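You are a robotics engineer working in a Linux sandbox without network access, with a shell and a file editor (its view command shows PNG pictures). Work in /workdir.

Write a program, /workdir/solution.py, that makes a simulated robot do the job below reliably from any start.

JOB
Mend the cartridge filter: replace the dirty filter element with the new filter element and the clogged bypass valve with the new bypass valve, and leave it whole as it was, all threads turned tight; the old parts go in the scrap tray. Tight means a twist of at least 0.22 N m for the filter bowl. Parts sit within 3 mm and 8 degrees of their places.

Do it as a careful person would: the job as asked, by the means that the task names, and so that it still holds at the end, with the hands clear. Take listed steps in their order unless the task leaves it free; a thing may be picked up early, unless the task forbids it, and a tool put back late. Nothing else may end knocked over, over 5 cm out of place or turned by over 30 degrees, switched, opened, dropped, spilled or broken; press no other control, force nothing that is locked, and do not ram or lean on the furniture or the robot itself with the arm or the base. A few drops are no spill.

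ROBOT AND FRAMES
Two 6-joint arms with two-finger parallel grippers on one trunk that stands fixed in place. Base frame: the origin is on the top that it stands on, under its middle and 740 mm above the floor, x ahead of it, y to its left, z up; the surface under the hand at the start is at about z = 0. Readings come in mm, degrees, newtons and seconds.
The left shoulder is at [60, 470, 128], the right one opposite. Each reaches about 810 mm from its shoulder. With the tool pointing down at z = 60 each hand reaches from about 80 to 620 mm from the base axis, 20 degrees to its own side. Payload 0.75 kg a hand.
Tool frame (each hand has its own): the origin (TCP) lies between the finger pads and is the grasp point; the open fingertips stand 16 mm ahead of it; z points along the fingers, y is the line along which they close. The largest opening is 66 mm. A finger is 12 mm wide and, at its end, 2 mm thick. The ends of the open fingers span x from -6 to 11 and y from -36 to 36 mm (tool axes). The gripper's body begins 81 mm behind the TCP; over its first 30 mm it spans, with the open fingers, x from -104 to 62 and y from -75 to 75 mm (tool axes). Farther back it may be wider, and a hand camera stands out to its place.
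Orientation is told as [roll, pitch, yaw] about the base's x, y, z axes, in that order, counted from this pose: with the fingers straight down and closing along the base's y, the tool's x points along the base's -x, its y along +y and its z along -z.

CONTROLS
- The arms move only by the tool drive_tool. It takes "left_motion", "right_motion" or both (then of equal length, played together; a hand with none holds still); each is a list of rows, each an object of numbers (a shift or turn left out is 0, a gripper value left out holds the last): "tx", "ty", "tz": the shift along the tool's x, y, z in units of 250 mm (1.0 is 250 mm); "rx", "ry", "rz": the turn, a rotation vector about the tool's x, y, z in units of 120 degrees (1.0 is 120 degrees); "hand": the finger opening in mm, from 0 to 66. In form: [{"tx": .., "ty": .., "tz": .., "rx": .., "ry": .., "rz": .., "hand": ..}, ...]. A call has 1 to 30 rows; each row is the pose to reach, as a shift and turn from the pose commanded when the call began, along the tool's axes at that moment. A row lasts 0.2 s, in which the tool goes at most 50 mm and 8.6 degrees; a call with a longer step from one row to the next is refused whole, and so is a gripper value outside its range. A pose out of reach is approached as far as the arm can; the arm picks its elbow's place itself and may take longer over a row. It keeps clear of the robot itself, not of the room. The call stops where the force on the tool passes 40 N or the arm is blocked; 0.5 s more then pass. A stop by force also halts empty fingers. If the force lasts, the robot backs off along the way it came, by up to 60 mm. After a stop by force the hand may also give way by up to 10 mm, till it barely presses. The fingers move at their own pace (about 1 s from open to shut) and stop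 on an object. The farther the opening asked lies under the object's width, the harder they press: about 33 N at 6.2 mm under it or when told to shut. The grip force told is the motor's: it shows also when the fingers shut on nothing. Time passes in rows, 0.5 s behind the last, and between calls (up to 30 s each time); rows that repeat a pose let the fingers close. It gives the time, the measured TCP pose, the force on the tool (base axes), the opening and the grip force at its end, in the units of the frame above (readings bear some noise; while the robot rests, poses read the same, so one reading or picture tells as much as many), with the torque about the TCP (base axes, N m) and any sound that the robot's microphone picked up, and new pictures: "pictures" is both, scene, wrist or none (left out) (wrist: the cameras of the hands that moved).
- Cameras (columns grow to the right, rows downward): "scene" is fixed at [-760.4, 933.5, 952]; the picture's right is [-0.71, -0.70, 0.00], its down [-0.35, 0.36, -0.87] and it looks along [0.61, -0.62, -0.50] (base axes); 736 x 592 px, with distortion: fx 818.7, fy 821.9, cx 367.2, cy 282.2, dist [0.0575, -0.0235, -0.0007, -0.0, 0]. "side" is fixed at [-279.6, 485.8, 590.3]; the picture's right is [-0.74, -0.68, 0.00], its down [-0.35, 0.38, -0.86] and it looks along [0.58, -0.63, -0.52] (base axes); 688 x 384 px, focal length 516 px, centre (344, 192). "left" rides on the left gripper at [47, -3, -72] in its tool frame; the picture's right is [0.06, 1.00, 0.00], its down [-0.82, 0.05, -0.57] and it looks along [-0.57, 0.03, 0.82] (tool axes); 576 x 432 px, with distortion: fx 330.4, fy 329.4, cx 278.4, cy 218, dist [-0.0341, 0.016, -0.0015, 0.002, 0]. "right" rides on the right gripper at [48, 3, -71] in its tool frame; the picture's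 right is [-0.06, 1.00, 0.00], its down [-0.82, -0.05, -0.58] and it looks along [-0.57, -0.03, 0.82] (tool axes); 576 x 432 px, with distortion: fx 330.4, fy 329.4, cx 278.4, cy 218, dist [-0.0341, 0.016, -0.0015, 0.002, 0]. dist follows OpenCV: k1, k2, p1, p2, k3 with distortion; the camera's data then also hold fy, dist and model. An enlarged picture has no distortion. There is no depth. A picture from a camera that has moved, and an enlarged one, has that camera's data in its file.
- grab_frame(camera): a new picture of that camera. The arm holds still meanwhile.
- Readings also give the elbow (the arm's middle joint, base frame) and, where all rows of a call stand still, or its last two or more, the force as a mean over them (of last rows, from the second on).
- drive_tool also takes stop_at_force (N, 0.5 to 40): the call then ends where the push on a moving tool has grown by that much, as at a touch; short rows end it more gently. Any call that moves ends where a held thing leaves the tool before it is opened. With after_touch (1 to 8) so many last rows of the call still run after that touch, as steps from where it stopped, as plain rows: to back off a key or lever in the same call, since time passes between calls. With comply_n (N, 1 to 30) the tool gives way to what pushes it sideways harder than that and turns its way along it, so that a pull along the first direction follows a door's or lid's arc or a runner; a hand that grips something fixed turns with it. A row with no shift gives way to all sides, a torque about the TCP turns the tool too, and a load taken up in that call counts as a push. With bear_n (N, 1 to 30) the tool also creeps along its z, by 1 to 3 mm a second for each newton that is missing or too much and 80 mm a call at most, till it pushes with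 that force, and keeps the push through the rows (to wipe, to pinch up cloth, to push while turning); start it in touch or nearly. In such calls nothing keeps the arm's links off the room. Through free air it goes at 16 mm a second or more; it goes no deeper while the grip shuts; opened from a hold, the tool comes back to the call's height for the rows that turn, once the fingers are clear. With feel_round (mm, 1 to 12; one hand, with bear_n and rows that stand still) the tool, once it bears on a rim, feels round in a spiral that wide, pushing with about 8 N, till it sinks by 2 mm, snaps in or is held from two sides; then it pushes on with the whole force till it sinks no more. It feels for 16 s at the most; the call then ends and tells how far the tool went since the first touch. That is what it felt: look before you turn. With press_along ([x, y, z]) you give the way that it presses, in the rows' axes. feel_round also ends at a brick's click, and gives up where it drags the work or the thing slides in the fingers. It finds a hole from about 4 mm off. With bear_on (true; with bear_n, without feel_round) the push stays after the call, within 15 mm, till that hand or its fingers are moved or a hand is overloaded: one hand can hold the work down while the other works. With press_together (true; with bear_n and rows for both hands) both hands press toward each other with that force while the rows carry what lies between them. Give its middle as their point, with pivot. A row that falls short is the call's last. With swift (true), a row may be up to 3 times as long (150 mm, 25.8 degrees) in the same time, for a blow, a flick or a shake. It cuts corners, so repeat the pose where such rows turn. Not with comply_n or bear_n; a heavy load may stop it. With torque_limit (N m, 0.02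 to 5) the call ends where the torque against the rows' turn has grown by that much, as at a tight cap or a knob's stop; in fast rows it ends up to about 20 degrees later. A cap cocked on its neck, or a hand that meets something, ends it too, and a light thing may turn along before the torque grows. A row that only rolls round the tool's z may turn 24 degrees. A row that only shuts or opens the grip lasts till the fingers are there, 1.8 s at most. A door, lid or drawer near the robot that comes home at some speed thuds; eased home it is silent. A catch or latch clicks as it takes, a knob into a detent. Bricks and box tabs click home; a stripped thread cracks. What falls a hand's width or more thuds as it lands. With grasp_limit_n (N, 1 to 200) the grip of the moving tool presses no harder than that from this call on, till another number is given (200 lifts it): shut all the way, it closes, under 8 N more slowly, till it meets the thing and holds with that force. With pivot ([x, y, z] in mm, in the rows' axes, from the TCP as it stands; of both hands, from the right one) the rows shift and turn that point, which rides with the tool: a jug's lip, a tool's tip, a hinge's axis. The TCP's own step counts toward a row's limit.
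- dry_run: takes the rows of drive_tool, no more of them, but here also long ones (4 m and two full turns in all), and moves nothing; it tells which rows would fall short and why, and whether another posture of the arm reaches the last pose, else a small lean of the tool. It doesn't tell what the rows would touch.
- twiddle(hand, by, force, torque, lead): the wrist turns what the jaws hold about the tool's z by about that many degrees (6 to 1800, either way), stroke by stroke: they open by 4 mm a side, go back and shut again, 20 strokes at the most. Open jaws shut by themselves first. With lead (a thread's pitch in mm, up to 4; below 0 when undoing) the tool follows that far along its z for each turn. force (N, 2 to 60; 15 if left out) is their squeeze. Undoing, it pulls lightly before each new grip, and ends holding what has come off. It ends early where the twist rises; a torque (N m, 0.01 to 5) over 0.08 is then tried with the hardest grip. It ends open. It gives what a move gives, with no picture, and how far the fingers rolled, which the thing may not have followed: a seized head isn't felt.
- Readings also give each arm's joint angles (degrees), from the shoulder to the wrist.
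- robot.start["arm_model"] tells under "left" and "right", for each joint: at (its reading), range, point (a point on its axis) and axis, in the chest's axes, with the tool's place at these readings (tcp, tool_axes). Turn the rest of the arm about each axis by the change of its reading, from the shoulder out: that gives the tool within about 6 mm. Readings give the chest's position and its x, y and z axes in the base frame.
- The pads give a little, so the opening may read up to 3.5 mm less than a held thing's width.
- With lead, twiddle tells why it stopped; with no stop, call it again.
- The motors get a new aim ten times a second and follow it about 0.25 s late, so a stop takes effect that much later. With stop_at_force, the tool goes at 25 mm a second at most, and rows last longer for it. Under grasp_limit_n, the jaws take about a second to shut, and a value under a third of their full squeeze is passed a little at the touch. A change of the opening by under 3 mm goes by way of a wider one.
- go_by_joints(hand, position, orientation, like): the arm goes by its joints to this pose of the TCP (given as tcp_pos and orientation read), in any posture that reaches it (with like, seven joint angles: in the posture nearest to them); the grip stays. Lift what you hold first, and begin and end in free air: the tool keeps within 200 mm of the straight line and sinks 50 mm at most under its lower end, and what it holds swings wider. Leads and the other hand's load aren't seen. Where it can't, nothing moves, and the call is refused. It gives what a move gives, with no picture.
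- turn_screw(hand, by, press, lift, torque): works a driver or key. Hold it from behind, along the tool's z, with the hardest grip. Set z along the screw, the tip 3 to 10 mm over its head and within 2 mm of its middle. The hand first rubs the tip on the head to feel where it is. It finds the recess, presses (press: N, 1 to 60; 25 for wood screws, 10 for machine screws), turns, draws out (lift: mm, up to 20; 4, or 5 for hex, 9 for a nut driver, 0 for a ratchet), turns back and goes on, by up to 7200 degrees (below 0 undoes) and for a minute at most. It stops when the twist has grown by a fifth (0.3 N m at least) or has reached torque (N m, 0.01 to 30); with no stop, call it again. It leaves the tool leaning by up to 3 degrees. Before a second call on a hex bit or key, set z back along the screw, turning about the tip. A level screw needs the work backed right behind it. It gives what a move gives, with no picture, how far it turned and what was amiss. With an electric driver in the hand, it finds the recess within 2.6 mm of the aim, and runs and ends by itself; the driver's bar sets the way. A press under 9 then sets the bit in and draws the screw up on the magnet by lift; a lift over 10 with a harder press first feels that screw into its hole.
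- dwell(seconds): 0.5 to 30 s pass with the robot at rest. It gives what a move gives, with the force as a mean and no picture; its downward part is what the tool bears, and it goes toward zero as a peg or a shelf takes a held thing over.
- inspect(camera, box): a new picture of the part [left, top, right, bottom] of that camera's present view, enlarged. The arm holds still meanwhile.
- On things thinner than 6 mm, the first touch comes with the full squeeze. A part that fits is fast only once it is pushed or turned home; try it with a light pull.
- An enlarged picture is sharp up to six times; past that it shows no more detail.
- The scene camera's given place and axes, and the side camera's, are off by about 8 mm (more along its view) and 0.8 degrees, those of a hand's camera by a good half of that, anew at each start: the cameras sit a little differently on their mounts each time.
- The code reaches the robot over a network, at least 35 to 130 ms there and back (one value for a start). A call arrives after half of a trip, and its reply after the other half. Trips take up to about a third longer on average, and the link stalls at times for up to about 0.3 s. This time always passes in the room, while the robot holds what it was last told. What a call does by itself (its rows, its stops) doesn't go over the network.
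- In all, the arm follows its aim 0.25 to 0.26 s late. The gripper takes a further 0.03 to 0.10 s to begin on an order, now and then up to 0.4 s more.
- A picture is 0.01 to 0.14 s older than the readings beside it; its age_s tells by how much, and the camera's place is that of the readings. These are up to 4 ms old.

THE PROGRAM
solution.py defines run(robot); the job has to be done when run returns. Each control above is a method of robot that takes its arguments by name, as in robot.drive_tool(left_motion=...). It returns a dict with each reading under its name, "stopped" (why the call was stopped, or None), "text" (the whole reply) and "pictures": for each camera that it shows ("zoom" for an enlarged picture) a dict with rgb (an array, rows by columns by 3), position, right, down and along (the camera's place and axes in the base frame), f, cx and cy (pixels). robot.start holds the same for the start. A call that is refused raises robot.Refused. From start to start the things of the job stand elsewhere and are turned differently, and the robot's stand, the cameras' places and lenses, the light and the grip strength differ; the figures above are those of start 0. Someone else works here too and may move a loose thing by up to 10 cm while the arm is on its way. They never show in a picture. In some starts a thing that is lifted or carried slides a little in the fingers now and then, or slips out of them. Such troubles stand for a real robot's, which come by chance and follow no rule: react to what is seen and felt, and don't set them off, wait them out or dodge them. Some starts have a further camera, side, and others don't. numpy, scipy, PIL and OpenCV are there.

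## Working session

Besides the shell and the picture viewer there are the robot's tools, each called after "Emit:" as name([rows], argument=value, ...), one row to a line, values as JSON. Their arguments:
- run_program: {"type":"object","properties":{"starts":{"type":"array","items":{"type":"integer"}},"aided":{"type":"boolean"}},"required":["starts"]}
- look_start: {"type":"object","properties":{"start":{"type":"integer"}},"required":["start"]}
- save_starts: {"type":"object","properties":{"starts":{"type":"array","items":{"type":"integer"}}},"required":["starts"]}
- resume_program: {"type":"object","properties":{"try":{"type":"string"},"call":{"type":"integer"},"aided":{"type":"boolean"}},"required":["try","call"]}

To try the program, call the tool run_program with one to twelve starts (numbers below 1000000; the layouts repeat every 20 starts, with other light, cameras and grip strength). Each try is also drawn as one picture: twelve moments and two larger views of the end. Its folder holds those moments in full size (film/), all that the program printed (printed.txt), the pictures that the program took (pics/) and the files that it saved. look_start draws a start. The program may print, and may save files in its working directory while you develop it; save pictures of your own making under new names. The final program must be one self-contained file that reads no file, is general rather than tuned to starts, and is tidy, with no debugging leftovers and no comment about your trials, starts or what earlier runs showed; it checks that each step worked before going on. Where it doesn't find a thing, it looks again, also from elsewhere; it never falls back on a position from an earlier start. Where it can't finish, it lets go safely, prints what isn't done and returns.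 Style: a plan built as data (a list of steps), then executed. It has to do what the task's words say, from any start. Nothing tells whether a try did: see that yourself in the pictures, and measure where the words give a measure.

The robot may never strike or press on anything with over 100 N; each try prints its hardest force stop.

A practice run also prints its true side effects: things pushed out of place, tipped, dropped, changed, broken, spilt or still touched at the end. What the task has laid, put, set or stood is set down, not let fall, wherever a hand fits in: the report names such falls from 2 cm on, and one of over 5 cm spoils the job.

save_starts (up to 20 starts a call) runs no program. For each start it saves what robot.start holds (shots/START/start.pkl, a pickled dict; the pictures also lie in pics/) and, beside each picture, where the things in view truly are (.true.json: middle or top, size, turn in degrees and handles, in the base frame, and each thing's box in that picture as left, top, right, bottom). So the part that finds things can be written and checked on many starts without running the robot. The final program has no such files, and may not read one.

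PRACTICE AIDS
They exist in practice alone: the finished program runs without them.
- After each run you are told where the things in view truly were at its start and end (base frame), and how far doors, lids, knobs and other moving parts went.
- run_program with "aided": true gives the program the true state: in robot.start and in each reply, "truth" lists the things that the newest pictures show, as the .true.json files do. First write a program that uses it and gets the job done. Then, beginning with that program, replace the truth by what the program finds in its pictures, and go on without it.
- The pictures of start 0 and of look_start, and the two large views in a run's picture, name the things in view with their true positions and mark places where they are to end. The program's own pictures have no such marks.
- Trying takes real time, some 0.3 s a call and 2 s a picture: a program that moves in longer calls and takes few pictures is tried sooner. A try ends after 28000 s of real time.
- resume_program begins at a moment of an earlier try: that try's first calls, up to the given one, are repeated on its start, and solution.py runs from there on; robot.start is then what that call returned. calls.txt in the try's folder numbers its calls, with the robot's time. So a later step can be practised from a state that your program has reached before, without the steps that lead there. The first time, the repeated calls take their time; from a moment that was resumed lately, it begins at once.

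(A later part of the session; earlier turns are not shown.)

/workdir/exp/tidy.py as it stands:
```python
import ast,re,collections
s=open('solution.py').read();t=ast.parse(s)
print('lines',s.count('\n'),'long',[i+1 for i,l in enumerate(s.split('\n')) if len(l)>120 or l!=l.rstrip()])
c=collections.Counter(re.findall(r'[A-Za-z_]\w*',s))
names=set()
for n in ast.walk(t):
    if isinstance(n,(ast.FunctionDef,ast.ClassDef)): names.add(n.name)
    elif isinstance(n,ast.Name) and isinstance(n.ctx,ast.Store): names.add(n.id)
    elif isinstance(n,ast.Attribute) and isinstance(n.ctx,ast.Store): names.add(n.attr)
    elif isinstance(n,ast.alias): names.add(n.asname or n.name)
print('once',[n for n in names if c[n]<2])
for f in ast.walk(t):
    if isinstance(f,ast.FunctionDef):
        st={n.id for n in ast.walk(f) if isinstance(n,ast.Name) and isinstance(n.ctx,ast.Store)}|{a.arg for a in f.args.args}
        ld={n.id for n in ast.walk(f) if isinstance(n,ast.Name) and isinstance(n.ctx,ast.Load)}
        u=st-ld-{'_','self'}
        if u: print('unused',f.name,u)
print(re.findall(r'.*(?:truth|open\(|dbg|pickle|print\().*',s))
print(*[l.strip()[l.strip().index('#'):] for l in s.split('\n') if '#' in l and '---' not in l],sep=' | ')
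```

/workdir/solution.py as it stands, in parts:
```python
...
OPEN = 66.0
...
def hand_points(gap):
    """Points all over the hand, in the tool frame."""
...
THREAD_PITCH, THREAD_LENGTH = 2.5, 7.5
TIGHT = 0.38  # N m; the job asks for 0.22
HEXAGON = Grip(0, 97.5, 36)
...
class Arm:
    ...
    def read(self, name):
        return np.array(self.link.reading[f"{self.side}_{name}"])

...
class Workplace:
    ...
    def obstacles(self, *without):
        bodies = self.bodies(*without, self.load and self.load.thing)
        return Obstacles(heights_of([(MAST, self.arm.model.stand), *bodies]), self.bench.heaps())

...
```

```bash
cd /workdir && grep -n "room = min(obstacles.room(above" src/*.py; sed -n 1380,1819p solution.py
```

```text
src/70_work.py:289:            room = min(obstacles.room(above, hand_points(OPEN)).min(), *(obstacles.room(t, points).min() for t in tools))

SEATS = {ELEMENT: Seat(BLOCK_TOP, (52,), 14, 30), VALVE: Seat(77, (15,), 5, 30),
         BOWL: Seat(BLOCK_TOP + THREAD_LENGTH, (82, 59, 9), 12, 0)}
IN_FILTER = "its seat"
IN_TRAY = Surface(4, SCRAP_TRAY)
ON_BENCH = Surface(0)


# ---------------------------------------------------------------------------
# Handling the parts
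# ---------------------------------------------------------------------------

BACKED_OFF, HELD_OVER = shift(-55 * Z), shift(90 * Z)
GUARDED = {"stop_at_force": 25}


class Mechanic(Workplace):
    def grasps(self, shape, frame, obstacles, steepest=np.inf):
        """For each (arm, grip) that can take or leave a part at this pose: the least cost, and the hand's pose."""
        heading = np.arctan2(frame[1, 2], frame[0, 2])
        level = pose(spin(Z * heading) @ spin(Y * tilt_of(frame)), carry(frame, shape.middle))
        flips = [pose(spin(Y * np.pi * k)) for k in range(1 + shape.reversible)]
        turns = np.arange(0, 360, 30 if abs(frame[2, 2]) > 0.99 else 15) * DEG
        sides = [level @ flip @ pose(spin(Z * turn), -shape.middle) for flip in flips for turn in turns]
        result = {}
        for grip, side in itertools.product([grip for grip in shape.grips if abs(grip.lean) <= steepest], sides):
            tool, points = side @ grip.pose, hand_points(grip.opening)
            slant = angle_between(tool[:3, 2], -Z)
            arms = [arm for arm in self.arms if slant < 65 * DEG and arm.reaches(tool)
                    and arm.reaches(tool @ BACKED_OFF) and arm.reaches(shift(50 * Z) @ tool)]
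            if not arms or obstacles.encloses(carry(tool, grip.closing)).any():
                continue
            room = np.min([obstacles.room(tool @ shift(-back * Z), points) for back in (0, 25, 55)], 0)
            for arm in arms if room.min() > 0 else ():
                q = arm.model.joints(tool)
                cost = ((slant / (30 * DEG)) ** 2 + 1.5 / room.min() + 8 / room[points[:, 2] < -20].min()
                        + (30 * DEG / q[2]) ** 2 + 0.1 * abs(q[5]) + self.chance.uniform(0, 0.1))
                if cost < result.get((arm, grip), (np.inf,))[0]:
                    result[arm, grip] = cost, tool
        return result

    def next_leg(self, thing, goal):
        """The first leg of the cheapest way to the goal, with stops on the bench to change hand or grip.

        Gives the arm, the grip, the hand's poses at both ends, and the goal or stop at which the leg ends.
        """
        shape, obstacles = thing.shape, self.obstacles(thing)
        starts = {(self.arm, self.load.grip): (0, None)} if self.load else self.grasps(shape, thing.pose, obstacles)
        onward = {}

        def offer(grasps, extra, where):
            for key, (cost, tool) in grasps.items():
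                if cost + extra < onward.get(key, (np.inf,))[0]:
                    onward[key] = cost + extra, tool, where

        def cheapest(grasps):
            return min(((cost + onward[key][0], key) for key, (cost, _) in grasps.items() if key in onward),
                       key=lambda choice: choice[0], default=(np.inf, None))
        at_goal = self.obstacles(thing, self.things[FILTER_HEAD]) if isinstance(goal, Seat) else obstacles
        for cost, frame in goal.placements(self, thing, at_goal):
            offer(self.grasps(shape, frame, at_goal, goal.steepest_grip), cost, goal)
        for lying, good_enough in ((False, 12), (True, 30)):
            if starts and cheapest(starts)[0] > good_enough:
                stops = [(cost, self.grasps(shape, frame, obstacles))
                         for cost, frame in ON_BENCH.placements(self, thing, obstacles, lying)]
                for cost, grasps in stops * 2:
                    offer(grasps, cheapest(grasps)[0] + cost + 6, ON_BENCH)
        key = cheapest(starts)[1]
        if key is None:
            raise OutOfReach(f"no hand can take the {thing.name} from where it is to where it has to go")
        return (*key, starts[key][1], *onward[key][1:])

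    def pinch(self, thing, grip):
        """Shut the fingers on a part; on the bowl's hexagon, turn until they lie on two flats."""
        arm = self.arm
        arm.grip(0)
        if thing.shape is BOWL and grip.lean == 0:
            turn = 30 * DEG - np.arccos(min(1.0, (arm.gap + 0.9) / 40))
            for angle in (turn, -2 * turn):
                if 35.5 < arm.gap < 41:
                    arm.grip(grip.opening)
                    arm.roll(angle)
                    arm.grip(0)
        if not -4 < arm.gap - grip.width < 4.5:
            raise Trouble(f"the fingers missed the {thing.name}")

    def let_go(self, opening):
        self.load = None
        self.arm.grip(opening)
        self.arm.move(self.arm.tool @ BACKED_OFF, stride=10, touching=True)

    def note_load(self, thing, grip, tool):
        """Note that the hand took a part at this pose; shutting has centred it between the fingers."""
        hold = inverse(grip.pose)
        miss = carry(inverse(tool), thing.middle) - carry(hold, thing.shape.middle)
        self.load = Load(thing, grip, shift(miss * (1, 0, 1)) @ hold, tool)

    def draw_out(self):
        """Lift a load that isn't free yet: straight off the filter if it sits there, else off the ground."""
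        arm, load = self.arm, self.load
        if not load or load.resting is None:
            return
        shape = load.thing.shape
        on_filter = length(carry(load.resting @ load.hold, shape.middle)[:2]) < 15
        for rise in SEATS[shape].stations[::-1] if on_filter else (25,):
            higher = arm.raised(load.resting, rise + 3, load.hold[:3, 3])
            if higher is None:
                raise Trouble(f"the {arm.side} arm can't lift the {load.thing.name}")
            if higher[2, 3] > arm.tool[2, 3]:
                arm.go(higher, stride=8, touching=True)
        load.resting = None

    def pick(self, thing, views, arm, grip, tool):
        self.travel(arm, tool @ BACKED_OFF)
        view, others, before = self.snap(), self.bodies(thing), thing.pose
        _, frame = refine(thing, [*views, view], before, others)
        seen = likeness(thing, view, frame, others)
        if seen is not None and seen < 0.4:
            raise Trouble(f"the {thing.name} has moved")
        thing.pose = self.settled(thing, [*views, view], frame, before)
        tool = thing.pose @ inverse(before) @ tool
        arm.go(tool @ shift(-33 * Z), stride=15, hand=grip.opening)
        arm.settle(tool @ shift(-33 * Z), across=1.2, height=2)
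        try:
            arm.go(tool, stride=5, touching=True, **GUARDED)
            arm.settle(tool)
            self.pinch(thing, grip)
        except Trouble:
            self.let_go(max(grip.opening, min(OPEN, arm.gap + 10)))
            raise
        self.note_load(thing, grip, arm.tool)

    def check_hold(self):
        """See that the load is still there, and how it has slid in the fingers."""
        load, view = self.load, self.snap()
        thing = load.thing
        if self.has_lost_load():
            raise Trouble(f"the {thing.name} slipped out of the fingers")
        load.hold = seen_hold(thing.shape, view, self.arm.tool, load.hold, self.bodies(thing))
        turns = {grip: length(spin_of((load.hold @ grip.pose)[:3, :3])) for grip in thing.shape.grips
                 if grip.width == load.grip.width}
        nearest = min(turns, key=turns.get)
        if turns[load.grip] > 12 * DEG and (nearest != load.grip or not load.is_askew):
            load.grip, load.is_askew = nearest, True
            raise Trouble(f"the {thing.name} has turned in the fingers")

    def has_lost_load(self):
        return self.arm.gap < self.load.grip.width - 6

    def check_spot(self, thing, frame):
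        """Look whether the place on the bench that is meant for a part is still free."""
        middle, radius = carry(frame, thing.shape.middle) * (1, 1, 0), thing.shape.corners[:, 0].max() + 5
        view = self.look_at(middle, 60)
        probes = middle + lattice((radius, 3), (radius, 3), (0, 1))
        probes = probes[(np.linalg.norm(probes - middle, axis=1) < radius) & view.sees(probes, self.bodies(), 4)]
        if np.sum(~view.shows("bench", "yellow")[view.pixels_of(probes)]) > 40:
            self.bench.doubt(middle, radius)
            raise Trouble(f"something lies where the {thing.name} was to stand")

    def hover(self, frame, height):
        """Carry the load to above a pose. Gives the hand's pose that would put it there."""
        arm, load = self.arm, self.load
        above = arm.raised(frame @ inverse(load.hold), height, load.hold[:3, 3])
        if above is None:
            raise Trouble(f"the {arm.side} arm can't reach there with the {load.thing.name}")
        self.travel(arm, above)
        self.check_hold()
        return frame @ inverse(load.hold)

    def set_down(self, frame, where):
        arm, load = self.arm, self.load
        tool = self.hover(frame, 45)
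        if where.name:
            container = self.things[where.name]
            fit = fit_edges([arm.view], container.shape.solids, container.pose, spread(2, 1), self.bodies(container))
            if fit.count > 40 and fit.matched < 0.35:
                raise Trouble(f"the {where.name} has moved")
        load.resting = tool
        for rise, stride in ((9, 5), (-3.5, 3)):
            stopped = arm.move(shift(rise * Z) @ tool, stride=stride, touching=True, **GUARDED)
            if stopped or arm.tool[2, 3] > tool[2, 3] + rise + 8:
                break
        if length(arm.tool[:3, 3] - tool[:3, 3]) > (35 if load.is_askew else 17):
            raise Trouble(f"something is in the way under the {load.thing.name}")
        load.thing.pose = shift((arm.tool[:3, 3] - tool[:3, 3]) * (1, 1, 0)) @ frame
        self.let_go(load.grip.opening)

    def insert(self, frame, seat):
        """Lower the load into its seat, and feel round for the opening where it catches."""
        arm, load = self.arm, self.load
        tool = load.resting = self.hover(frame, seat.stations[0] + 18)
        load.is_askew = True  # should it not go in, the pressing may have turned it
        for rise in seat.stations:
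            station = arm.raised(tool, rise, load.hold[:3, 3], most=12)
            if station is None:
                raise Trouble(f"the {load.thing.name} can't be lined up as it lies in the fingers")
            arm.go(station, stride=5, touching=True, **GUARDED)
            arm.settle(station, height=2)
        for rise in [r for r in (seat.stations[-1] - 10, seat.stations[-1] - 18, 8) if 2 < r < rise - 9] + [-3]:
            arm.move(shift(rise * Z) @ tool, stride=3, touching=True, **GUARDED)
            if arm.tool[2, 3] - tool[2, 3] > max(rise, 0) + 3.5:
                down = (arm.tool[:3, :3].T @ -Z).round(4).tolist()
                arm.drive([arm.aim] * 3, bear_n=6, feel_round=7, press_along=down)
                if arm.tool[2, 3] - tool[2, 3] < seat.captive:
                    break
                if arm.tool[2, 3] - tool[2, 3] > rise + 5:
                    raise Trouble(f"the {load.thing.name} doesn't go into its seat")
        load.thing.pose = frame
        self.let_go(load.grip.opening)

    def make_leg(self, thing, views, goal):
        """Carry a part to its goal or to a stop on the way. It is held already, or else seen in the views."""
        arm, grip, start, end, where = self.next_leg(thing, goal)
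        frame = end @ inverse(grip.pose)
        if where is ON_BENCH:
            self.check_spot(thing, frame)
        if not self.load:
            self.pick(thing, views, arm, grip, start)
            self.draw_out()
        (self.insert if isinstance(where, Seat) else self.set_down)(frame, where)

    def set_load_aside(self):
        if self.load:
            self.draw_out()
            self.make_leg(self.load.thing, None, ON_BENCH)

    def pushers(self, thing, path, obstacles):
        """Costs, arms and poses in which shut fingers can push a part along a path of shifts over the bench."""
        itself = Obstacles(heights_of([(thing.shape.solids, thing.pose)]), 0 * obstacles.heights)
        core = thing.middle + 0.85 * (carry(thing.pose, thing.shape.corners) - thing.middle) + 2 * Z
        swept, points, way = np.vstack(core + path[:, None]), hand_points(0), unit(path[-1])
        if np.any(obstacles.encloses(swept) & ~itself.encloses(swept)):
            return
        leans = lattice((18, 18), (18, 18), (0, 1)) * DEG
        for share, lean, yaw in itertools.product((0.7, 1.2), leans, range(0, 360, 90)):
            turn = spin(lean) @ spin(Z * (np.arctan2(way[1], way[0]) + yaw * DEG)) @ POINTING_DOWN
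            tool = pose(turn, thing.middle * (1, 1, share)) @ shift(-Z * points[:, 2].max())
            while itself.room(tool, points).min() < 2:
                tool = shift(-3 * way) @ tool
            tools, above = [shift(step) @ tool for step in path], HELD_OVER @ tool
            room = min(obstacles.room(above, hand_points(OPEN)).min(), *(obstacles.room(t, points).min() for t in tools))
            for arm in self.arms if room > 0.5 else ():
                if all(map(arm.reaches, [above, *tools])):
                    yield 5 / room + share + length(lean), arm, tool

    def push_free(self, thing):
        """Push a part that lies in a tight spot to where hands have more room; best along its axis, lest it roll."""
        obstacles = self.obstacles(thing)

        def cost(step):
            grasps = self.grasps(thing.shape, shift(step) @ thing.pose, obstacles)
            return (length(step) + 2 * length(np.cross(step, thing.pose[:3, 2]))) / 200 - np.sqrt(len(grasps))
        steps = [distance * spin(Z * heading * DEG) @ X for heading in range(0, 360, 15) for distance in (25, 50, 85)]
        for step in itertools.takewhile(np.any, sorted([np.zeros(3), *steps], key=cost)):
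            pushers = list(self.pushers(thing, np.linspace(0, step, 12), obstacles))
            if pushers:
                _, arm, tool = min(pushers, key=lambda pusher: pusher[0])
                self.travel(arm, HELD_OVER @ tool)
                arm.grip(0)
                if not arm.move(tool, stride=5, touching=True, **GUARDED):
                    arm.move(shift(step) @ tool, stride=3, touching=True, **GUARDED)
                    thing.pose = shift((arm.tool - tool)[:3, 3] * (1, 1, 0)) @ thing.pose
                backed = shift(-5 * unit(step)) @ arm.tool
                arm.move(backed, HELD_OVER @ backed, stride=8, touching=True)
                return

    def bring(self, name, goal):
        """Take a part to its goal, and see that it is there. One that has fallen into the tray is set down anew."""
        thing = self.things[name]
        goal = SEATS[thing.shape] if goal is IN_FILTER else goal
        if self.load and (self.load.is_askew or self.load.thing is not thing):
            self.set_load_aside()
        for _ in range(6):
            self.draw_out()
            if goal is IN_TRAY:
                self.locate(self.things[goal.name])
            views = None if self.load else self.locate(thing)
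            if views and goal.holds(self, thing) and not (thing.has_fallen and goal is IN_TRAY):
                return
            thing.has_fallen = False
            try:
                self.make_leg(thing, views, goal)
            except OutOfReach:
                if not self.load and thing.tilt > 12 * DEG:
                    self.push_free(thing)
                raise
        raise Trouble(f"the {name} doesn't stay where it is put")

    def reach_hexagon(self):
        """Look at the bowl on the filter, and bring the handier arm over it. Gives its height on the thread."""
        bowl = self.things[FILTER_BOWL]
        self.locate(bowl)
        grasps = self.grasps(BOWL, shift(Z * bowl.pose[2, 3]), self.obstacles(bowl), steepest=0)
        if not grasps or not SEATS[BOWL].holds(self, bowl):
            raise Trouble("the filter bowl isn't on its thread within reach")
        (arm, _), (_, tool) = min(grasps.items(), key=lambda item: item[1][0])
        self.travel(arm, tool @ BACKED_OFF)
        self.snap()
        return bowl.pose[2, 3] - BLOCK_TOP

    def on_hexagon(self, rise):
        """The hand's pose, as it is rolled now, on the bowl at this height on the thread."""
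        return pose(plumb(self.arm.tool)[:3, :3], Z * (BLOCK_TOP + rise + HEXAGON.pose[2, 3]))

    def take_hexagon(self, rise, roll):
        """Let the bowl go, roll the wrist to about this angle by whole flats, and take hold again."""
        arm = self.arm
        arm.grip(HEXAGON.opening)
        arm.go(self.on_hexagon(rise + 5), stride=5, **GUARDED)
        arm.roll(np.round((roll - arm.q[5]) / (60 * DEG)) * 60 * DEG)
        arm.settle(self.on_hexagon(rise), across=1)
        self.pinch(self.things[FILTER_BOWL], HEXAGON)

    def stroke(self, way, rise, **options):
        """Turn the bowl through the wrist's range, in (1) or out (-1). Gives its new height, and why it stopped."""
        arm, on_thread = self.arm, np.clip(rise, 0, THREAD_LENGTH)
        self.take_hexagon(on_thread, -way * 120 * DEG)
        arm.move(self.on_hexagon(on_thread - way), touching=True)
        before = arm.q[5]
        stopped = arm.roll(way * 155 * DEG - before, **options)
        return rise - (arm.q[5] - before) / (2 * np.pi) * THREAD_PITCH, stopped

    def unscrew(self):
        """Undo the bowl until a light pull lifts it. Ends holding it."""
        bowl, head = self.things[FILTER_BOWL], self.things[FILTER_HEAD]
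        if head.shape is FILTER:
            head.shape, bowl.pose = HEAD, shift(Z * BLOCK_TOP)
            for name in (OLD_ELEMENT, OLD_VALVE):
                self.things[name].pose = shift(Z * SEATS[self.things[name].shape].level)
        rise, arm = self.reach_hexagon(), self.arm
        for _ in range(9):
            rise, _ = self.stroke(-1, rise)
            if rise > THREAD_LENGTH + 0.4:
                self.take_hexagon(THREAD_LENGTH, 0)
                tool = arm.tool
                arm.move(shift(12 * Z) @ tool, stride=3, touching=True, stop_at_force=20)
                if arm.tool[2, 3] > tool[2, 3] + 4.5:
                    bowl.pose = shift(Z * SEATS[BOWL].level)
                    return self.note_load(bowl, HEXAGON, tool)
                arm.move(tool, stride=3, touching=True)
        raise Trouble("the filter bowl doesn't come off its thread")

    def tighten(self):
        """Screw the bowl down until the twist is well over the least asked, and see that it has closed."""
        bowl = self.things[FILTER_BOWL]
        rise, arm, drags = self.reach_hexagon(), self.arm, []

        def twist():
            return arm.read("moment")[2] - np.median(drags or [0.05])
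        for _ in range(8):
            rise, stopped = self.stroke(1, rise, step=8 * DEG, torque_limit=0.15)
            if twist() > 0.15 or (stopped and rise < 1):
                break
            drags.append(arm.read("moment")[2])
        self.take_hexagon(max(rise, 0), 0)
        for _ in range(24):
            arm.roll(2.5 * DEG, step=1.3 * DEG)
            reached = twist()
            if reached > TIGHT:
                break
        self.let_go(HEXAGON.opening)
        bowl.pose = shift(Z * BLOCK_TOP)
        _, bowl.pose = refine(bowl, self.locate(bowl), bowl.pose, self.bodies(bowl))
        if reached < TIGHT or length(bowl.pose[:3, 3] - Z * BLOCK_TOP) > 2.5:
            raise Trouble("the filter bowl isn't screwed down tight")

    def recover(self):
        """After trouble: note a load that is gone, and open a hand that has none."""
        arm, load = self.arm, self.load
        if load and self.has_lost_load():
            thing = load.thing
            below = carry(arm.tool @ load.hold, thing.shape.middle) * (1, 1, 0)
            seated = length(below) < 8
            level = SEATS[thing.shape].level if seated else heights_of(self.bodies(thing))[cells_of(below)]
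            thing.pose, thing.has_fallen, self.load = thing.shape.resting(below + Z * level), True, None
        elif not load and arm.read("grip_force") > 5 and arm.gap > 5:
            self.let_go(min(OPEN, arm.gap + 15))

    def stand_clear(self):
        """Take the hand away. A load for which there was no place is first lowered onto what is under it."""
        arm = self.arm
        if self.load:
            points = carry(arm.tool, self.outline(slide=0))
            room = np.min(points[:, 2] - heights_of(self.bodies(self.load.thing))[cells_of(points)])
            arm.move(shift(-(room + 3) * Z) @ arm.tool, stride=3, touching=True, stop_at_force=15)
            self.let_go(self.load.grip.opening)
        self.travel(arm, arm.rest)


# ---------------------------------------------------------------------------
# The job
# ---------------------------------------------------------------------------

PLAN = [
    ("find the filter", Mechanic.find_filter),
    ("find the scrap tray and the new parts", Mechanic.survey, (SCRAP_TRAY, NEW_ELEMENT, NEW_VALVE), (PARTS_RACK,)),
    ("have the new bypass valve stand upright", Mechanic.bring, NEW_VALVE, ON_BENCH),
    ("have the new filter element stand upright", Mechanic.bring, NEW_ELEMENT, ON_BENCH),
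    ("unscrew the filter bowl", Mechanic.unscrew),
    ("stand the filter bowl on the bench", Mechanic.bring, FILTER_BOWL, ON_BENCH),
    ("put the clogged bypass valve in the scrap tray", Mechanic.bring, OLD_VALVE, IN_TRAY),
    ("put the dirty filter element in the scrap tray", Mechanic.bring, OLD_ELEMENT, IN_TRAY),
    ("fit the new filter element", Mechanic.bring, NEW_ELEMENT, IN_FILTER),
    ("fit the new bypass valve", Mechanic.bring, NEW_VALVE, IN_FILTER),
    ("put the filter bowl back", Mechanic.bring, FILTER_BOWL, IN_FILTER),
    ("screw the filter bowl tight", Mechanic.tighten),
    ("see that the clogged bypass valve is still in the tray", Mechanic.bring, OLD_VALVE, IN_TRAY),
    ("see that the dirty filter element is still in the tray", Mechanic.bring, OLD_ELEMENT, IN_TRAY),
]
ENDING = [
    ("set down what is still held", Mechanic.set_load_aside),
    ("take the hands clear", Mechanic.stand_clear),
]
ATTEMPTS, SEARCHES = 8, 2


def attempt(mechanic, action, *arguments):
    """Do one step, trying again after trouble. Gives the last trouble, or None if it worked."""
    troubles = []
    while len(troubles) < ATTEMPTS and sum(isinstance(trouble, Missing) for trouble in troubles) < SEARCHES:
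        try:
            mechanic.recover()
            action(mechanic, *arguments)
            return None
        except (Trouble, np.linalg.LinAlgError) as trouble:
            troubles.append(trouble)
    return troubles[-1]


def run(robot):
    mechanic = Mechanic(robot)
    for number, (_, *step) in enumerate(PLAN):
        trouble = attempt(mechanic, *step)
        if trouble:
            print(f"Stopped: {trouble}. Not done: {'; '.join(words for words, *_ in PLAN[number:])}.")
            break
    for words, *step in ENDING:
        trouble = attempt(mechanic, *step)
        if trouble:
            print(f"Could not {words}: {trouble}.")
```

```bash
cd /workdir && python3 - <<'E'
import re
p='src/70_work.py'
s=open(p).read()
old="""            room = min(obstacles.room(above, hand_points(OPEN)).min(), *(obstacles.room(t, points).min() for t in tools))
"""
new="""            room = min(obstacles.room(each, points).min() for each in tools)
            room = min(room, obstacles.room(above, hand_points(OPEN)).min())
"""
assert old in s
open(p,'w').write(s.replace(old,new))
E
grep -n "^TIGHT" src/*.py; sed -i 's/^TIGHT = 0.38/TIGHT = 0.36/' src/*.py; cat src/*.py > solution.py; python3 exp/tidy.py; python3 -c "import ast;ast.parse(open('/workdir/solution.py').read())"; grep -n "open(\|truth\|pickle\|import " solution.py; cp solution.py cand_v8.py
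```

```text
src/20_shapes.py:94:TIGHT = 0.38  # N m; the job asks for 0.22
lines 1820 long []
once []
unused placements {'work', 'thing', 'obstacles'}
unused holds {'work'}
['            print(f"Stopped: {trouble}. Not done: {\'; \'.join(words for words, *_ in PLAN[number:])}.")', '            print(f"Could not {words}: {trouble}.")']
# Geometry. Lengths are in mm, angles in radians, poses are 4 x 4 matrices. | # Shapes | # the point between the pads that takes hold, in the tool frame | # degrees between the fingers and its axis | # of the pinch on its axis | # the fingertips lie on its ends instead of its sides | # N m; the job asks for 0.22 | # the robot's; it leans back | # the shape, the colours that give it away, and its other colours | # Pictures, and fitting a shape's edges to them | # a neutral surface's tone, counted from the green bench's | # ranges of hue (degrees), of saturation, and of lightness against the bench | # the share of the edges that was found | # the same, by how clear and exact they are | # Things, and finding them in pictures | # The arms. All poses outside Linkage are in the filter's frame: its origin is | # on the bench under the filter's axis. | # The bench as a map of heights | # Getting about and looking | # the thing's pose in the tool frame | # the hand's pose at which the thing rests on its place; None once it is lifted clear | # it has to be set down and taken anew | # Where parts go | # heights above the place at which the part is lined up | # below this height the part can't fall off | # Handling the parts | # should it not go in, the pressing may have turned it | # The job
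6:import copy
7:import itertools
8:from dataclasses import dataclass
9:from functools import cached_property, lru_cache
10:from typing import NamedTuple
12:import cv2
13:import numpy as np
14:from scipy.ndimage import gaussian_filter1d
15:from scipy.spatial.transform import Rotation
```

Emit:
run_program(starts=[82000,82001,82002,82003,82004,82005,82006,82007,82008,82009])

```text
start 82000: the program ran to its end; ended at 957 s after 438 calls; force stops 0; side effects: none; picture: runs/052_start82000/film.png
truly, at the start (base frame, mm): new filter element middle [409.0, 33.0, 31.0], turned 11.0 degrees; new bypass valve middle [205.0, -206.0, 15.0], turned 15.0 degrees; filter bowl middle [315.0, 38.0, 78.0], turned -90.0 degrees; scrap tray top [325.0, 183.0, 4.0], turned -90.0 degrees; scrap tray middle [325.0, 183.0, 15.0], turned -90.0 degrees; tall wing nut middle [254.0, 316.0, 62.0], turned -90.0 degrees; pushrod middle [326.0, 311.0, 39.0], turned -90.0 degrees; long-shafted drive gear middle [322.0, -271.0, 39.0], turned -90.0 degrees; bronze bush middle [258.0, -271.0, 15.0], turned -90.0 degrees; pushrod middle [326.0, 351.0, 39.0], turned -90.0 degrees; oil filler cap middle [254.0, 371.0, 30.0], turned -90.0 degrees; cartridge filter leaflet middle [609.0, 8.0, 133.0], turned -87.0 degrees; pushrod middle [326.0, 391.0, 39.0], turned -90.0 degrees; black idler gear middle [322.0, -343.0, 31.0], turned -90.0 degrees; bronze bush middle [258.0, -343.0, 15.0], turned -90.0 degrees; gear housing middle [440.0, -302.0, 9.0], turned -90.0 degrees
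truly, at the end (base frame, mm): new filter element middle [315.0, 38.0, 57.0], turned -10.0 degrees; new bypass valve middle [315.0, 38.0, 92.0], turned 94.0 degrees; filter bowl middle [315.0, 38.0, 78.0], turned 81.0 degrees; dirty filter element middle [367.0, 185.0, 35.0], turned -43.0 degrees; clogged bypass valve middle [277.0, 190.0, 19.0], turned -108.0 degrees; scrap tray top [325.0, 183.0, 4.0], turned -90.0 degrees; tall wing nut middle [254.0, 316.0, 62.0], turned -90.0 degrees; pushrod middle [326.0, 431.0, 39.0], turned -90.0 degrees; pushrod middle [326.0, 391.0, 39.0], turned -90.0 degrees; oil filler cap middle [254.0, 371.0, 30.0], turned -90.0 degrees; pushrod middle [326.0, 351.0, 39.0], turned -90.0 degrees; black idler gear middle [322.0, -343.0, 31.0], turned -90.0 degrees; bronze bush middle [258.0, -343.0, 15.0], turned -90.0 degrees; pushrod middle [326.0, 311.0, 39.0], turned -90.0 degrees; long-shafted drive gear middle [322.0, -271.0, 39.0], turned -90.0 degrees; bronze bush middle [258.0, -271.0, 15.0], turned -90.0 degrees

start 82001: the program ran to its end; ended at 854 s after 399 calls; force stops 0; side effects: none; picture: runs/052_start82001/film.png
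truly, at the start (base frame, mm): new filter element middle [373.0, 94.0, 31.0], turned -133.0 degrees; new bypass valve middle [162.0, 92.0, 15.0], turned 138.0 degrees; filter bowl middle [265.0, 138.0, 78.0], turned -90.0 degrees; scrap tray top [275.0, 282.0, 4.0], turned -90.0 degrees; tall wing nut middle [204.0, 415.0, 62.0], turned -90.0 degrees; cover screw middle [270.0, -560.0, 24.0], turned -90.0 degrees; knurled relief cap middle [390.0, -457.0, 19.0], turned -90.0 degrees; cover screw middle [270.0, -598.0, 24.0], turned -90.0 degrees; pushrod middle [276.0, 410.0, 39.0], turned -90.0 degrees; pushrod middle [276.0, 450.0, 39.0], turned -90.0 degrees; tall wing nut middle [204.0, 525.0, 62.0], turned -90.0 degrees; cover screw middle [270.0, -636.0, 24.0], turned -90.0 degrees; pushrod middle [276.0, 490.0, 39.0], turned -90.0 degrees; green cross screwdriver middle [385.0, -613.0, 15.0], turned -90.0 degrees; pump cover middle [390.0, -348.0, 6.0], turned -90.0 degrees; oil filler cap middle [204.0, 471.0, 30.0], turned -90.0 degrees
truly, at the end (base frame, mm): new filter element middle [265.0, 137.0, 57.0], turned -179.0 degrees; new bypass valve middle [265.0, 137.0, 92.0], turned 62.0 degrees; filter bowl middle [265.0, 138.0, 78.0], turned 34.0 degrees; dirty filter element middle [238.0, 281.0, 35.0], turned -117.0 degrees; clogged bypass valve middle [325.0, 294.0, 19.0], turned -11.0 degrees; scrap tray top [275.0, 282.0, 4.0], turned -90.0 degrees; tall wing nut middle [204.0, 415.0, 62.0], turned -90.0 degrees; tall wing nut middle [204.0, 525.0, 62.0], turned -90.0 degrees; pushrod middle [276.0, 450.0, 39.0], turned -90.0 degrees; pushrod middle [276.0, 410.0, 39.0], turned -90.0 degrees; pushrod middle [276.0, 490.0, 39.0], turned -90.0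 degrees; oil filler cap middle [204.0, 471.0, 30.0], turned -90.0 degrees; pushrod middle [276.0, 530.0, 39.0], turned -90.0 degrees; cover screw middle [270.0, -560.0, 24.0], turned -90.0 degrees; dowel pin middle [210.0, -560.0, 25.0], turned -90.0 degrees; clear rocker cover middle [400.0, 517.0, 43.0], turned -90.0 degrees

start 82002: the program ran to its end; ended at 899 s after 411 calls; force stops 0; side effects: none; picture: runs/052_start82002/film.png
truly, at the start (base frame, mm): new filter element middle [404.0, -71.0, 31.0], turned 166.0 degrees; new bypass valve middle [162.0, -249.0, 15.0], turned -158.0 degrees; filter bowl middle [315.0, -62.0, 78.0], turned -90.0 degrees; scrap tray top [325.0, 83.0, 4.0], turned -90.0 degrees; tall wing nut middle [254.0, 216.0, 62.0], turned -90.0 degrees; scrap tray middle [325.0, 83.0, 15.0], turned -90.0 degrees; pushrod middle [326.0, 211.0, 39.0], turned -90.0 degrees; pushrod middle [326.0, 251.0, 39.0], turned -90.0 degrees; long-shafted drive gear middle [322.0, -371.0, 39.0], turned -90.0 degrees; bronze bush middle [258.0, -371.0, 15.0], turned -90.0 degrees; oil filler cap middle [254.0, 271.0, 30.0], turned -90.0 degrees; pushrod middle [326.0, 291.0, 39.0], turned -90.0 degrees; tall wing nut middle [254.0, 326.0, 62.0], turned -90.0 degrees; black idler gear middle [322.0, -443.0, 31.0], turned -90.0 degrees; pushrod middle [326.0, 331.0, 39.0], turned -90.0 degrees; bronze bush middle [258.0, -443.0, 15.0], turned -90.0 degrees
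truly, at the end (base frame, mm): new filter element middle [315.0, -62.0, 57.0], turned -154.0 degrees; new bypass valve middle [315.0, -62.0, 92.0], turned -172.0 degrees; filter bowl middle [315.0, -62.0, 78.0], turned 52.0 degrees; dirty filter element middle [286.0, 81.0, 35.0], turned -76.0 degrees; clogged bypass valve middle [377.0, 94.0, 19.0], turned -63.0 degrees; scrap tray top [325.0, 83.0, 4.0], turned -90.0 degrees; tall wing nut middle [254.0, 326.0, 62.0], turned -90.0 degrees; black idler gear middle [322.0, -443.0, 31.0], turned -90.0 degrees; bronze bush middle [258.0, -443.0, 15.0], turned -90.0 degrees; long-shafted drive gear middle [322.0, -371.0, 39.0], turned -90.0 degrees; pushrod middle [326.0, 331.0, 39.0], turned -90.0 degrees; bronze bush middle [258.0, -371.0, 15.0], turned -90.0 degrees; pushrod middle [326.0, 291.0, 39.0], turned -90.0 degrees; oil filler cap middle [254.0, 271.0, 30.0], turned -90.0 degrees; tall wing nut middle [254.0, 216.0, 62.0], turned -90.0 degrees; pushrod middle [326.0, 251.0, 39.0], turned -90.0 degrees

start 82003: the program ran to its end; ended at 879 s after 414 calls; force stops 0; side effects: none; picture: runs/052_start82003/film.png
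truly, at the start (base frame, mm): new filter element middle [235.0, -144.0, 31.0], turned -97.0 degrees; new bypass valve middle [343.0, -141.0, 15.0], turned 53.0 degrees; filter bowl middle [315.0, 88.0, 78.0], turned -90.0 degrees; scrap tray top [325.0, 233.0, 4.0], turned -90.0 degrees; tall wing nut middle [254.0, 366.0, 62.0], turned -90.0 degrees; scrap tray middle [325.0, 233.0, 15.0], turned -90.0 degrees; pushrod middle [326.0, 361.0, 39.0], turned -90.0 degrees; long-shafted drive gear middle [322.0, -221.0, 39.0], turned -90.0 degrees; bronze bush middle [258.0, -221.0, 15.0], turned -90.0 degrees; pushrod middle [326.0, 401.0, 39.0], turned -90.0 degrees; oil filler cap middle [254.0, 421.0, 30.0], turned -90.0 degrees; black idler gear middle [322.0, -293.0, 31.0], turned -90.0 degrees; pushrod middle [326.0, 441.0, 39.0], turned -90.0 degrees; bronze bush middle [258.0, -293.0, 15.0], turned -90.0 degrees; tall wing nut middle [254.0, 476.0, 62.0], turned -90.0 degrees; cartridge filter leaflet middle [594.0, 116.0, 133.0], turned -80.0 degrees
truly, at the end (base frame, mm): new filter element middle [315.0, 88.0, 57.0], turned -7.0 degrees; new bypass valve middle [315.0, 88.0, 92.0], turned 162.0 degrees; filter bowl middle [315.0, 88.0, 78.0], turned 60.0 degrees; dirty filter element middle [289.0, 231.0, 35.0], turned -66.0 degrees; clogged bypass valve middle [376.0, 242.0, 19.0], turned -56.0 degrees; scrap tray top [325.0, 233.0, 4.0], turned -90.0 degrees; tall wing nut middle [254.0, 476.0, 62.0], turned -90.0 degrees; tall wing nut middle [254.0, 366.0, 62.0], turned -90.0 degrees; oil filler cap middle [254.0, 421.0, 30.0], turned -90.0 degrees; pushrod middle [326.0, 441.0, 39.0], turned -90.0 degrees; pushrod middle [326.0, 481.0, 39.0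], turned -90.0 degrees; pushrod middle [326.0, 401.0, 39.0], turned -90.0 degrees; pushrod middle [326.0, 361.0, 39.0], turned -90.0 degrees; black idler gear middle [322.0, -293.0, 31.0], turned -90.0 degrees; bronze bush middle [258.0, -293.0, 15.0], turned -90.0 degrees; dowel pin middle [260.0, -610.0, 25.0], turned -90.0 degrees

start 82004: the program ran to its end; ended at 980 s after 435 calls; force stops 0; side effects: none; picture: runs/052_start82004/film.png
truly, at the start (base frame, mm): new filter element middle [390.0, -40.0, 26.0], turned 110.0 degrees; new bypass valve middle [356.0, -138.0, 15.0], turned -166.0 degrees; filter bowl middle [265.0, 38.0, 78.0], turned -90.0 degrees; scrap tray top [275.0, 182.0, 4.0], turned -90.0 degrees; scrap tray middle [275.0, 182.0, 15.0], turned -90.0 degrees; cartridge filter leaflet middle [537.0, 4.0, 133.0], turned -99.0 degrees; pushrod middle [276.0, 310.0, 39.0], turned -90.0 degrees; tall wing nut middle [204.0, 315.0, 62.0], turned -90.0 degrees; long-shafted drive gear middle [272.0, -271.0, 39.0], turned -90.0 degrees; pushrod middle [276.0, 350.0, 39.0], turned -90.0 degrees; bronze bush middle [208.0, -271.0, 15.0], turned -90.0 degrees; gear housing middle [390.0, -302.0, 9.0], turned -90.0 degrees; black idler gear middle [272.0, -343.0, 31.0], turned -90.0 degrees; oil filler cap middle [204.0, 371.0, 30.0], turned -90.0 degrees; bronze bush middle [208.0, -343.0, 15.0], turned -90.0 degrees; tall wing nut middle [204.0, 425.0, 62.0], turned -90.0 degrees
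truly, at the end (base frame, mm): new filter element middle [265.0, 37.0, 57.0], turned 164.0 degrees; new bypass valve middle [266.0, 37.0, 92.0], turned -50.0 degrees; filter bowl middle [265.0, 37.0, 78.0], turned 19.0 degrees; dirty filter element middle [240.0, 181.0, 35.0], turned -87.0 degrees; clogged bypass valve middle [324.0, 191.0, 19.0], turned -73.0 degrees; scrap tray top [275.0, 182.0, 4.0], turned -90.0 degrees; tall wing nut middle [204.0, 425.0, 62.0], turned -90.0 degrees; pushrod middle [276.0, 430.0, 39.0], turned -90.0 degrees; pushrod middle [276.0, 390.0, 39.0], turned -90.0 degrees; tall wing nut middle [204.0, 315.0, 62.0], turned -90.0 degrees; pushrod middle [276.0, 350.0, 39.0], turned -90.0 degrees; oil filler cap middle [204.0, 371.0, 30.0], turned -90.0 degrees; black idler gear middle [272.0, -343.0, 31.0], turned -90.0 degrees; pushrod middle [276.0, 310.0, 39.0], turned -90.0 degrees; bronze bush middle [208.0, -343.0, 15.0], turned -90.0 degrees; clear rocker cover middle [400.0, 417.0, 43.0], turned -90.0 degrees

start 82005: the program ran to its end; ended at 962 s after 437 calls; force stops 0; side effects: none; picture: runs/052_start82005/film.png
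truly, at the start (base frame, mm): new filter element middle [387.0, -286.0, 26.0], turned 22.0 degrees; new bypass valve middle [208.0, -75.0, 15.0], turned -32.0 degrees; filter bowl middle [315.0, -62.0, 78.0], turned -90.0 degrees; scrap tray top [325.0, 82.0, 4.0], turned -90.0 degrees; tall wing nut middle [254.0, 215.0, 62.0], turned -90.0 degrees; scrap tray middle [325.0, 82.0, 15.0], turned -90.0 degrees; pushrod middle [326.0, 210.0, 39.0], turned -90.0 degrees; pushrod middle [326.0, 250.0, 39.0], turned -90.0 degrees; long-shafted drive gear middle [322.0, -371.0, 39.0], turned -90.0 degrees; oil filler cap middle [254.0, 271.0, 30.0], turned -90.0 degrees; bronze bush middle [258.0, -371.0, 15.0], turned -90.0 degrees; tall wing nut middle [254.0, 325.0, 62.0], turned -90.0 degrees; pushrod middle [326.0, 290.0, 39.0], turned -90.0 degrees; pushrod middle [326.0, 330.0, 39.0], turned -90.0 degrees; black idler gear middle [322.0, -443.0, 31.0], turned -90.0 degrees; bronze bush middle [258.0, -443.0, 15.0], turned -90.0 degrees
truly, at the end (base frame, mm): new filter element middle [315.0, -62.0, 57.0], turned -119.0 degrees; new bypass valve middle [315.0, -62.0, 92.0], turned -19.0 degrees; filter bowl middle [315.0, -62.0, 78.0], turned 63.0 degrees; dirty filter element middle [290.0, 82.0, 35.0], turned -90.0 degrees; clogged bypass valve middle [374.0, 91.0, 19.0], turned -98.0 degrees; scrap tray top [325.0, 82.0, 4.0], turned -90.0 degrees; tall wing nut middle [254.0, 325.0, 62.0], turned -90.0 degrees; black idler gear middle [322.0, -443.0, 31.0], turned -90.0 degrees; bronze bush middle [258.0, -443.0, 15.0], turned -90.0 degrees; long-shafted drive gear middle [322.0, -371.0, 39.0], turned -90.0 degrees; bronze bush middle [258.0, -371.0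, 15.0], turned -90.0 degrees; pushrod middle [326.0, 330.0, 39.0], turned -90.0 degrees; pushrod middle [326.0, 290.0, 39.0], turned -90.0 degrees; oil filler cap middle [254.0, 271.0, 30.0], turned -90.0 degrees; tall wing nut middle [254.0, 215.0, 62.0], turned -90.0 degrees; pushrod middle [326.0, 250.0, 39.0], turned -90.0 degrees

start 82006: the program ran to its end; ended at 928 s after 414 calls; force stops 0; side effects: none; picture: runs/052_start82006/film.png
truly, at the start (base frame, mm): new filter element middle [405.0, -47.0, 31.0], turned -68.0 degrees; new bypass valve middle [182.0, -70.0, 15.0], turned -134.0 degrees; filter bowl middle [315.0, -62.0, 78.0], turned -90.0 degrees; scrap tray top [325.0, 82.0, 4.0], turned -90.0 degrees; tall wing nut middle [254.0, 215.0, 62.0], turned -90.0 degrees; pushrod middle [326.0, 210.0, 39.0], turned -90.0 degrees; scrap tray middle [325.0, 82.0, 15.0], turned -90.0 degrees; pushrod middle [326.0, 250.0, 39.0], turned -90.0 degrees; oil filler cap middle [254.0, 271.0, 30.0], turned -90.0 degrees; tall wing nut middle [254.0, 325.0, 62.0], turned -90.0 degrees; pushrod middle [326.0, 290.0, 39.0], turned -90.0 degrees; long-shafted drive gear middle [322.0, -371.0, 39.0], turned -90.0 degrees; pushrod middle [326.0, 330.0, 39.0], turned -90.0 degrees; bronze bush middle [258.0, -371.0, 15.0], turned -90.0 degrees; cartridge filter leaflet middle [603.0, -42.0, 133.0], turned -85.0 degrees; clear rocker cover middle [450.0, 317.0, 43.0], turned -90.0 degrees
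truly, at the end (base frame, mm): new filter element middle [315.0, -62.0, 57.0], turned -44.0 degrees; new bypass valve middle [316.0, -62.0, 92.0], turned -109.0 degrees; filter bowl middle [315.0, -62.0, 78.0], turned 53.0 degrees; dirty filter element middle [367.0, 82.0, 35.0], turned -87.0 degrees; clogged bypass valve middle [278.0, 94.0, 19.0], turned -80.0 degrees; scrap tray top [325.0, 82.0, 4.0], turned -90.0 degrees; tall wing nut middle [254.0, 325.0, 62.0], turned -90.0 degrees; black idler gear middle [322.0, -443.0, 31.0], turned -90.0 degrees; bronze bush middle [258.0, -443.0, 15.0], turned -90.0 degrees; long-shafted drive gear middle [322.0, -371.0, 39.0], turned -90.0 degrees; pushrod middle [326.0, 330.0, 39.0], turned -90.0 degrees; bronze bush middle [258.0, -371.0, 15.0], turned -90.0 degrees; pushrod middle [326.0, 290.0, 39.0], turned -90.0 degrees; oil filler cap middle [254.0, 271.0, 30.0], turned -90.0 degrees; tall wing nut middle [254.0, 215.0, 62.0], turned -90.0 degrees; pushrod middle [326.0, 250.0, 39.0], turned -90.0 degrees

start 82007: the program ran to its end; ended at 936 s after 409 calls; force stops 0; side effects: none; picture: runs/052_start82007/film.png
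truly, at the start (base frame, mm): new filter element middle [253.0, -192.0, 31.0], turned -157.0 degrees; new bypass valve middle [209.0, 13.0, 15.0], turned -53.0 degrees; filter bowl middle [315.0, 38.0, 78.0], turned -90.0 degrees; scrap tray top [325.0, 182.0, 4.0], turned -90.0 degrees; scrap tray middle [325.0, 182.0, 15.0], turned -90.0 degrees; tall wing nut middle [254.0, 315.0, 62.0], turned -90.0 degrees; long-shafted drive gear middle [322.0, -271.0, 39.0], turned -90.0 degrees; pushrod middle [326.0, 310.0, 39.0], turned -90.0 degrees; bronze bush middle [258.0, -271.0, 15.0], turned -90.0 degrees; pushrod middle [326.0, 350.0, 39.0], turned -90.0 degrees; cartridge filter leaflet middle [585.0, 63.0, 133.0], turned -87.0 degrees; black idler gear middle [322.0, -343.0, 31.0], turned -90.0 degrees; gear housing middle [440.0, -302.0, 9.0], turned -90.0 degrees; bronze bush middle [258.0, -343.0, 15.0], turned -90.0 degrees; oil filler cap middle [254.0, 371.0, 30.0], turned -90.0 degrees; pushrod middle [326.0, 390.0, 39.0], turned -90.0 degrees
truly, at the end (base frame, mm): new filter element middle [315.0, 37.0, 57.0], turned -53.0 degrees; new bypass valve middle [315.0, 37.0, 92.0], turned -115.0 degrees; filter bowl middle [315.0, 38.0, 78.0], turned 51.0 degrees; dirty filter element middle [289.0, 182.0, 35.0], turned -62.0 degrees; clogged bypass valve middle [376.0, 193.0, 19.0], turned -130.0 degrees; scrap tray top [325.0, 182.0, 4.0], turned -90.0 degrees; tall wing nut middle [254.0, 425.0, 62.0], turned -90.0 degrees; tall wing nut middle [254.0, 315.0, 62.0], turned -90.0 degrees; pushrod middle [326.0, 430.0, 39.0], turned -90.0 degrees; pushrod middle [326.0, 390.0, 39.0], turned -90.0 degrees; oil filler cap middle [254.0, 371.0,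 30.0], turned -90.0 degrees; pushrod middle [326.0, 350.0, 39.0], turned -90.0 degrees; bronze bush middle [258.0, -343.0, 15.0], turned -90.0 degrees; pushrod middle [326.0, 310.0, 39.0], turned -90.0 degrees; black idler gear middle [322.0, -343.0, 31.0], turned -90.0 degrees; clear rocker cover middle [450.0, 417.0, 43.0], turned -90.0 degrees

start 82008: the program ran to its end; ended at 901 s after 413 calls; force stops 0; side effects: none; picture: runs/052_start82008/film.png
truly, at the start (base frame, mm): new filter element middle [230.0, -79.0, 31.0], turned 77.0 degrees; new bypass valve middle [376.0, 4.0, 15.0], turned 118.0 degrees; filter bowl middle [265.0, 138.0, 78.0], turned -90.0 degrees; scrap tray top [275.0, 282.0, 4.0], turned -90.0 degrees; pushrod middle [276.0, 410.0, 39.0], turned -90.0 degrees; pushrod middle [276.0, 450.0, 39.0], turned -90.0 degrees; tall wing nut middle [204.0, 415.0, 62.0], turned -90.0 degrees; pushrod middle [276.0, 490.0, 39.0], turned -90.0 degrees; clear rocker cover middle [400.0, 517.0, 43.0], turned -90.0 degrees; pushrod middle [276.0, 530.0, 39.0], turned -90.0 degrees; tall wing nut middle [204.0, 525.0, 62.0], turned -90.0 degrees; oil filler cap middle [204.0, 471.0, 30.0], turned -90.0 degrees; scrap tray middle [275.0, 282.0, 15.0], turned -90.0 degrees; cover screw middle [270.0, -560.0, 24.0], turned -90.0 degrees; knurled relief cap middle [390.0, -457.0, 19.0], turned -90.0 degrees; cover screw middle [270.0, -598.0, 24.0], turned -90.0 degrees
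truly, at the end (base frame, mm): new filter element middle [265.0, 137.0, 57.0], turned 58.0 degrees; new bypass valve middle [265.0, 137.0, 92.0], turned 77.0 degrees; filter bowl middle [265.0, 138.0, 78.0], turned 47.0 degrees; dirty filter element middle [238.0, 278.0, 35.0], turned -41.0 degrees; clogged bypass valve middle [326.0, 292.0, 19.0], turned -37.0 degrees; scrap tray top [275.0, 282.0, 4.0], turned -90.0 degrees; tall wing nut middle [204.0, 415.0, 62.0], turned -90.0 degrees; tall wing nut middle [204.0, 525.0, 62.0], turned -90.0 degrees; pushrod middle [276.0, 450.0, 39.0], turned -90.0 degrees; pushrod middle [276.0, 490.0, 39.0], turned -90.0 degrees; pushrod middle [276.0, 410.0, 39.0], turned -90.0 degrees; pushrod middle [276.0, 530.0, 39.0], turned -90.0 degrees; oil filler cap middle [204.0, 471.0, 30.0], turned -90.0 degrees; cover screw middle [270.0, -560.0, 24.0], turned -90.0 degrees; dowel pin middle [210.0, -560.0, 25.0], turned -90.0 degrees; clear rocker cover middle [400.0, 517.0, 43.0], turned -90.0 degrees

start 82009: the program ran to its end; ended at 956 s after 444 calls; force stops 0; side effects: none; picture: runs/052_start82009/film.png
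truly, at the start (base frame, mm): new filter element middle [181.0, -136.0, 31.0], turned -108.0 degrees; new bypass valve middle [412.0, -87.0, 15.0], turned 3.0 degrees; filter bowl middle [315.0, 38.0, 78.0], turned -90.0 degrees; scrap tray top [325.0, 182.0, 4.0], turned -90.0 degrees; tall wing nut middle [254.0, 315.0, 62.0], turned -90.0 degrees; long-shafted drive gear middle [322.0, -271.0, 39.0], turned -90.0 degrees; scrap tray middle [325.0, 182.0, 15.0], turned -90.0 degrees; pushrod middle [326.0, 310.0, 39.0], turned -90.0 degrees; bronze bush middle [258.0, -271.0, 15.0], turned -90.0 degrees; pushrod middle [326.0, 350.0, 39.0], turned -90.0 degrees; black idler gear middle [322.0, -343.0, 31.0], turned -90.0 degrees; gear housing middle [440.0, -302.0, 9.0], turned -90.0 degrees; oil filler cap middle [254.0, 371.0, 30.0], turned -90.0 degrees; pushrod middle [326.0, 390.0, 39.0], turned -90.0 degrees; bronze bush middle [258.0, -343.0, 15.0], turned -90.0 degrees; tall wing nut middle [254.0, 425.0, 62.0], turned -90.0 degrees
truly, at the end (base frame, mm): new filter element middle [315.0, 38.0, 57.0], turned -118.0 degrees; new bypass valve middle [315.0, 38.0, 92.0], turned 61.0 degrees; filter bowl middle [315.0, 38.0, 78.0], turned 5.0 degrees; dirty filter element middle [286.0, 182.0, 35.0], turned -59.0 degrees; clogged bypass valve middle [374.0, 191.0, 19.0], turned -87.0 degrees; scrap tray top [325.0, 182.0, 4.0], turned -90.0 degrees; tall wing nut middle [254.0, 425.0, 62.0], turned -90.0 degrees; tall wing nut middle [254.0, 315.0, 62.0], turned -90.0 degrees; pushrod middle [326.0, 430.0, 39.0], turned -90.0 degrees; pushrod middle [326.0, 390.0, 39.0], turned -90.0 degrees; oil filler cap middle [254.0, 371.0, 30.0], turned -90.0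 degrees; pushrod middle [326.0, 350.0, 39.0], turned -90.0 degrees; black idler gear middle [322.0, -343.0, 31.0], turned -90.0 degrees; bronze bush middle [258.0, -343.0, 15.0], turned -90.0 degrees; pushrod middle [326.0, 310.0, 39.0], turned -90.0 degrees; long-shafted drive gear middle [322.0, -271.0, 39.0], turned -90.0 degrees
```

```bash
cd /workdir; for d in runs/052_*; do echo "$d: [$(cat $d/printed.txt | head -3)]"; done; tail -32 runs/052_start82004/calls.txt | cut -c1-260
```

```text
runs/052_start82000: []
runs/052_start82001: []
runs/052_start82002: []
runs/052_start82003: []
runs/052_start82004: []
runs/052_start82005: []
runs/052_start82006: []
runs/052_start82007: []
runs/052_start82008: []
runs/052_start82009: []
404 913.6 s drive_tool
405 914.8 s drive_tool
406 915.9 s drive_tool
407 916.9 s drive_tool
408 918.0 s drive_tool
409 919.0 s drive_tool
410 920.1 s drive_tool
411 921.1 s drive_tool
412 922.0 s drive_tool
413 923.6 s drive_tool
414 926.1 s drive_tool
415 928.3 s drive_tool
416 928.4 s grab_frame
417 933.8 s drive_tool
418 933.9 s grab_frame
419 937.6 s drive_tool
420 937.7 s grab_frame
421 943.4 s drive_tool
422 943.6 s grab_frame
423 947.1 s drive_tool
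424 947.3 s grab_frame
425 954.6 s drive_tool
426 954.7 s grab_frame
427 958.1 s drive_tool
428 958.3 s grab_frame
429 964.4 s drive_tool
430 964.5 s grab_frame
431 968.0 s drive_tool
432 968.1 s grab_frame
433 973.7 s drive_tool
434 973.8 s grab_frame
435 979.6 s drive_tool
```

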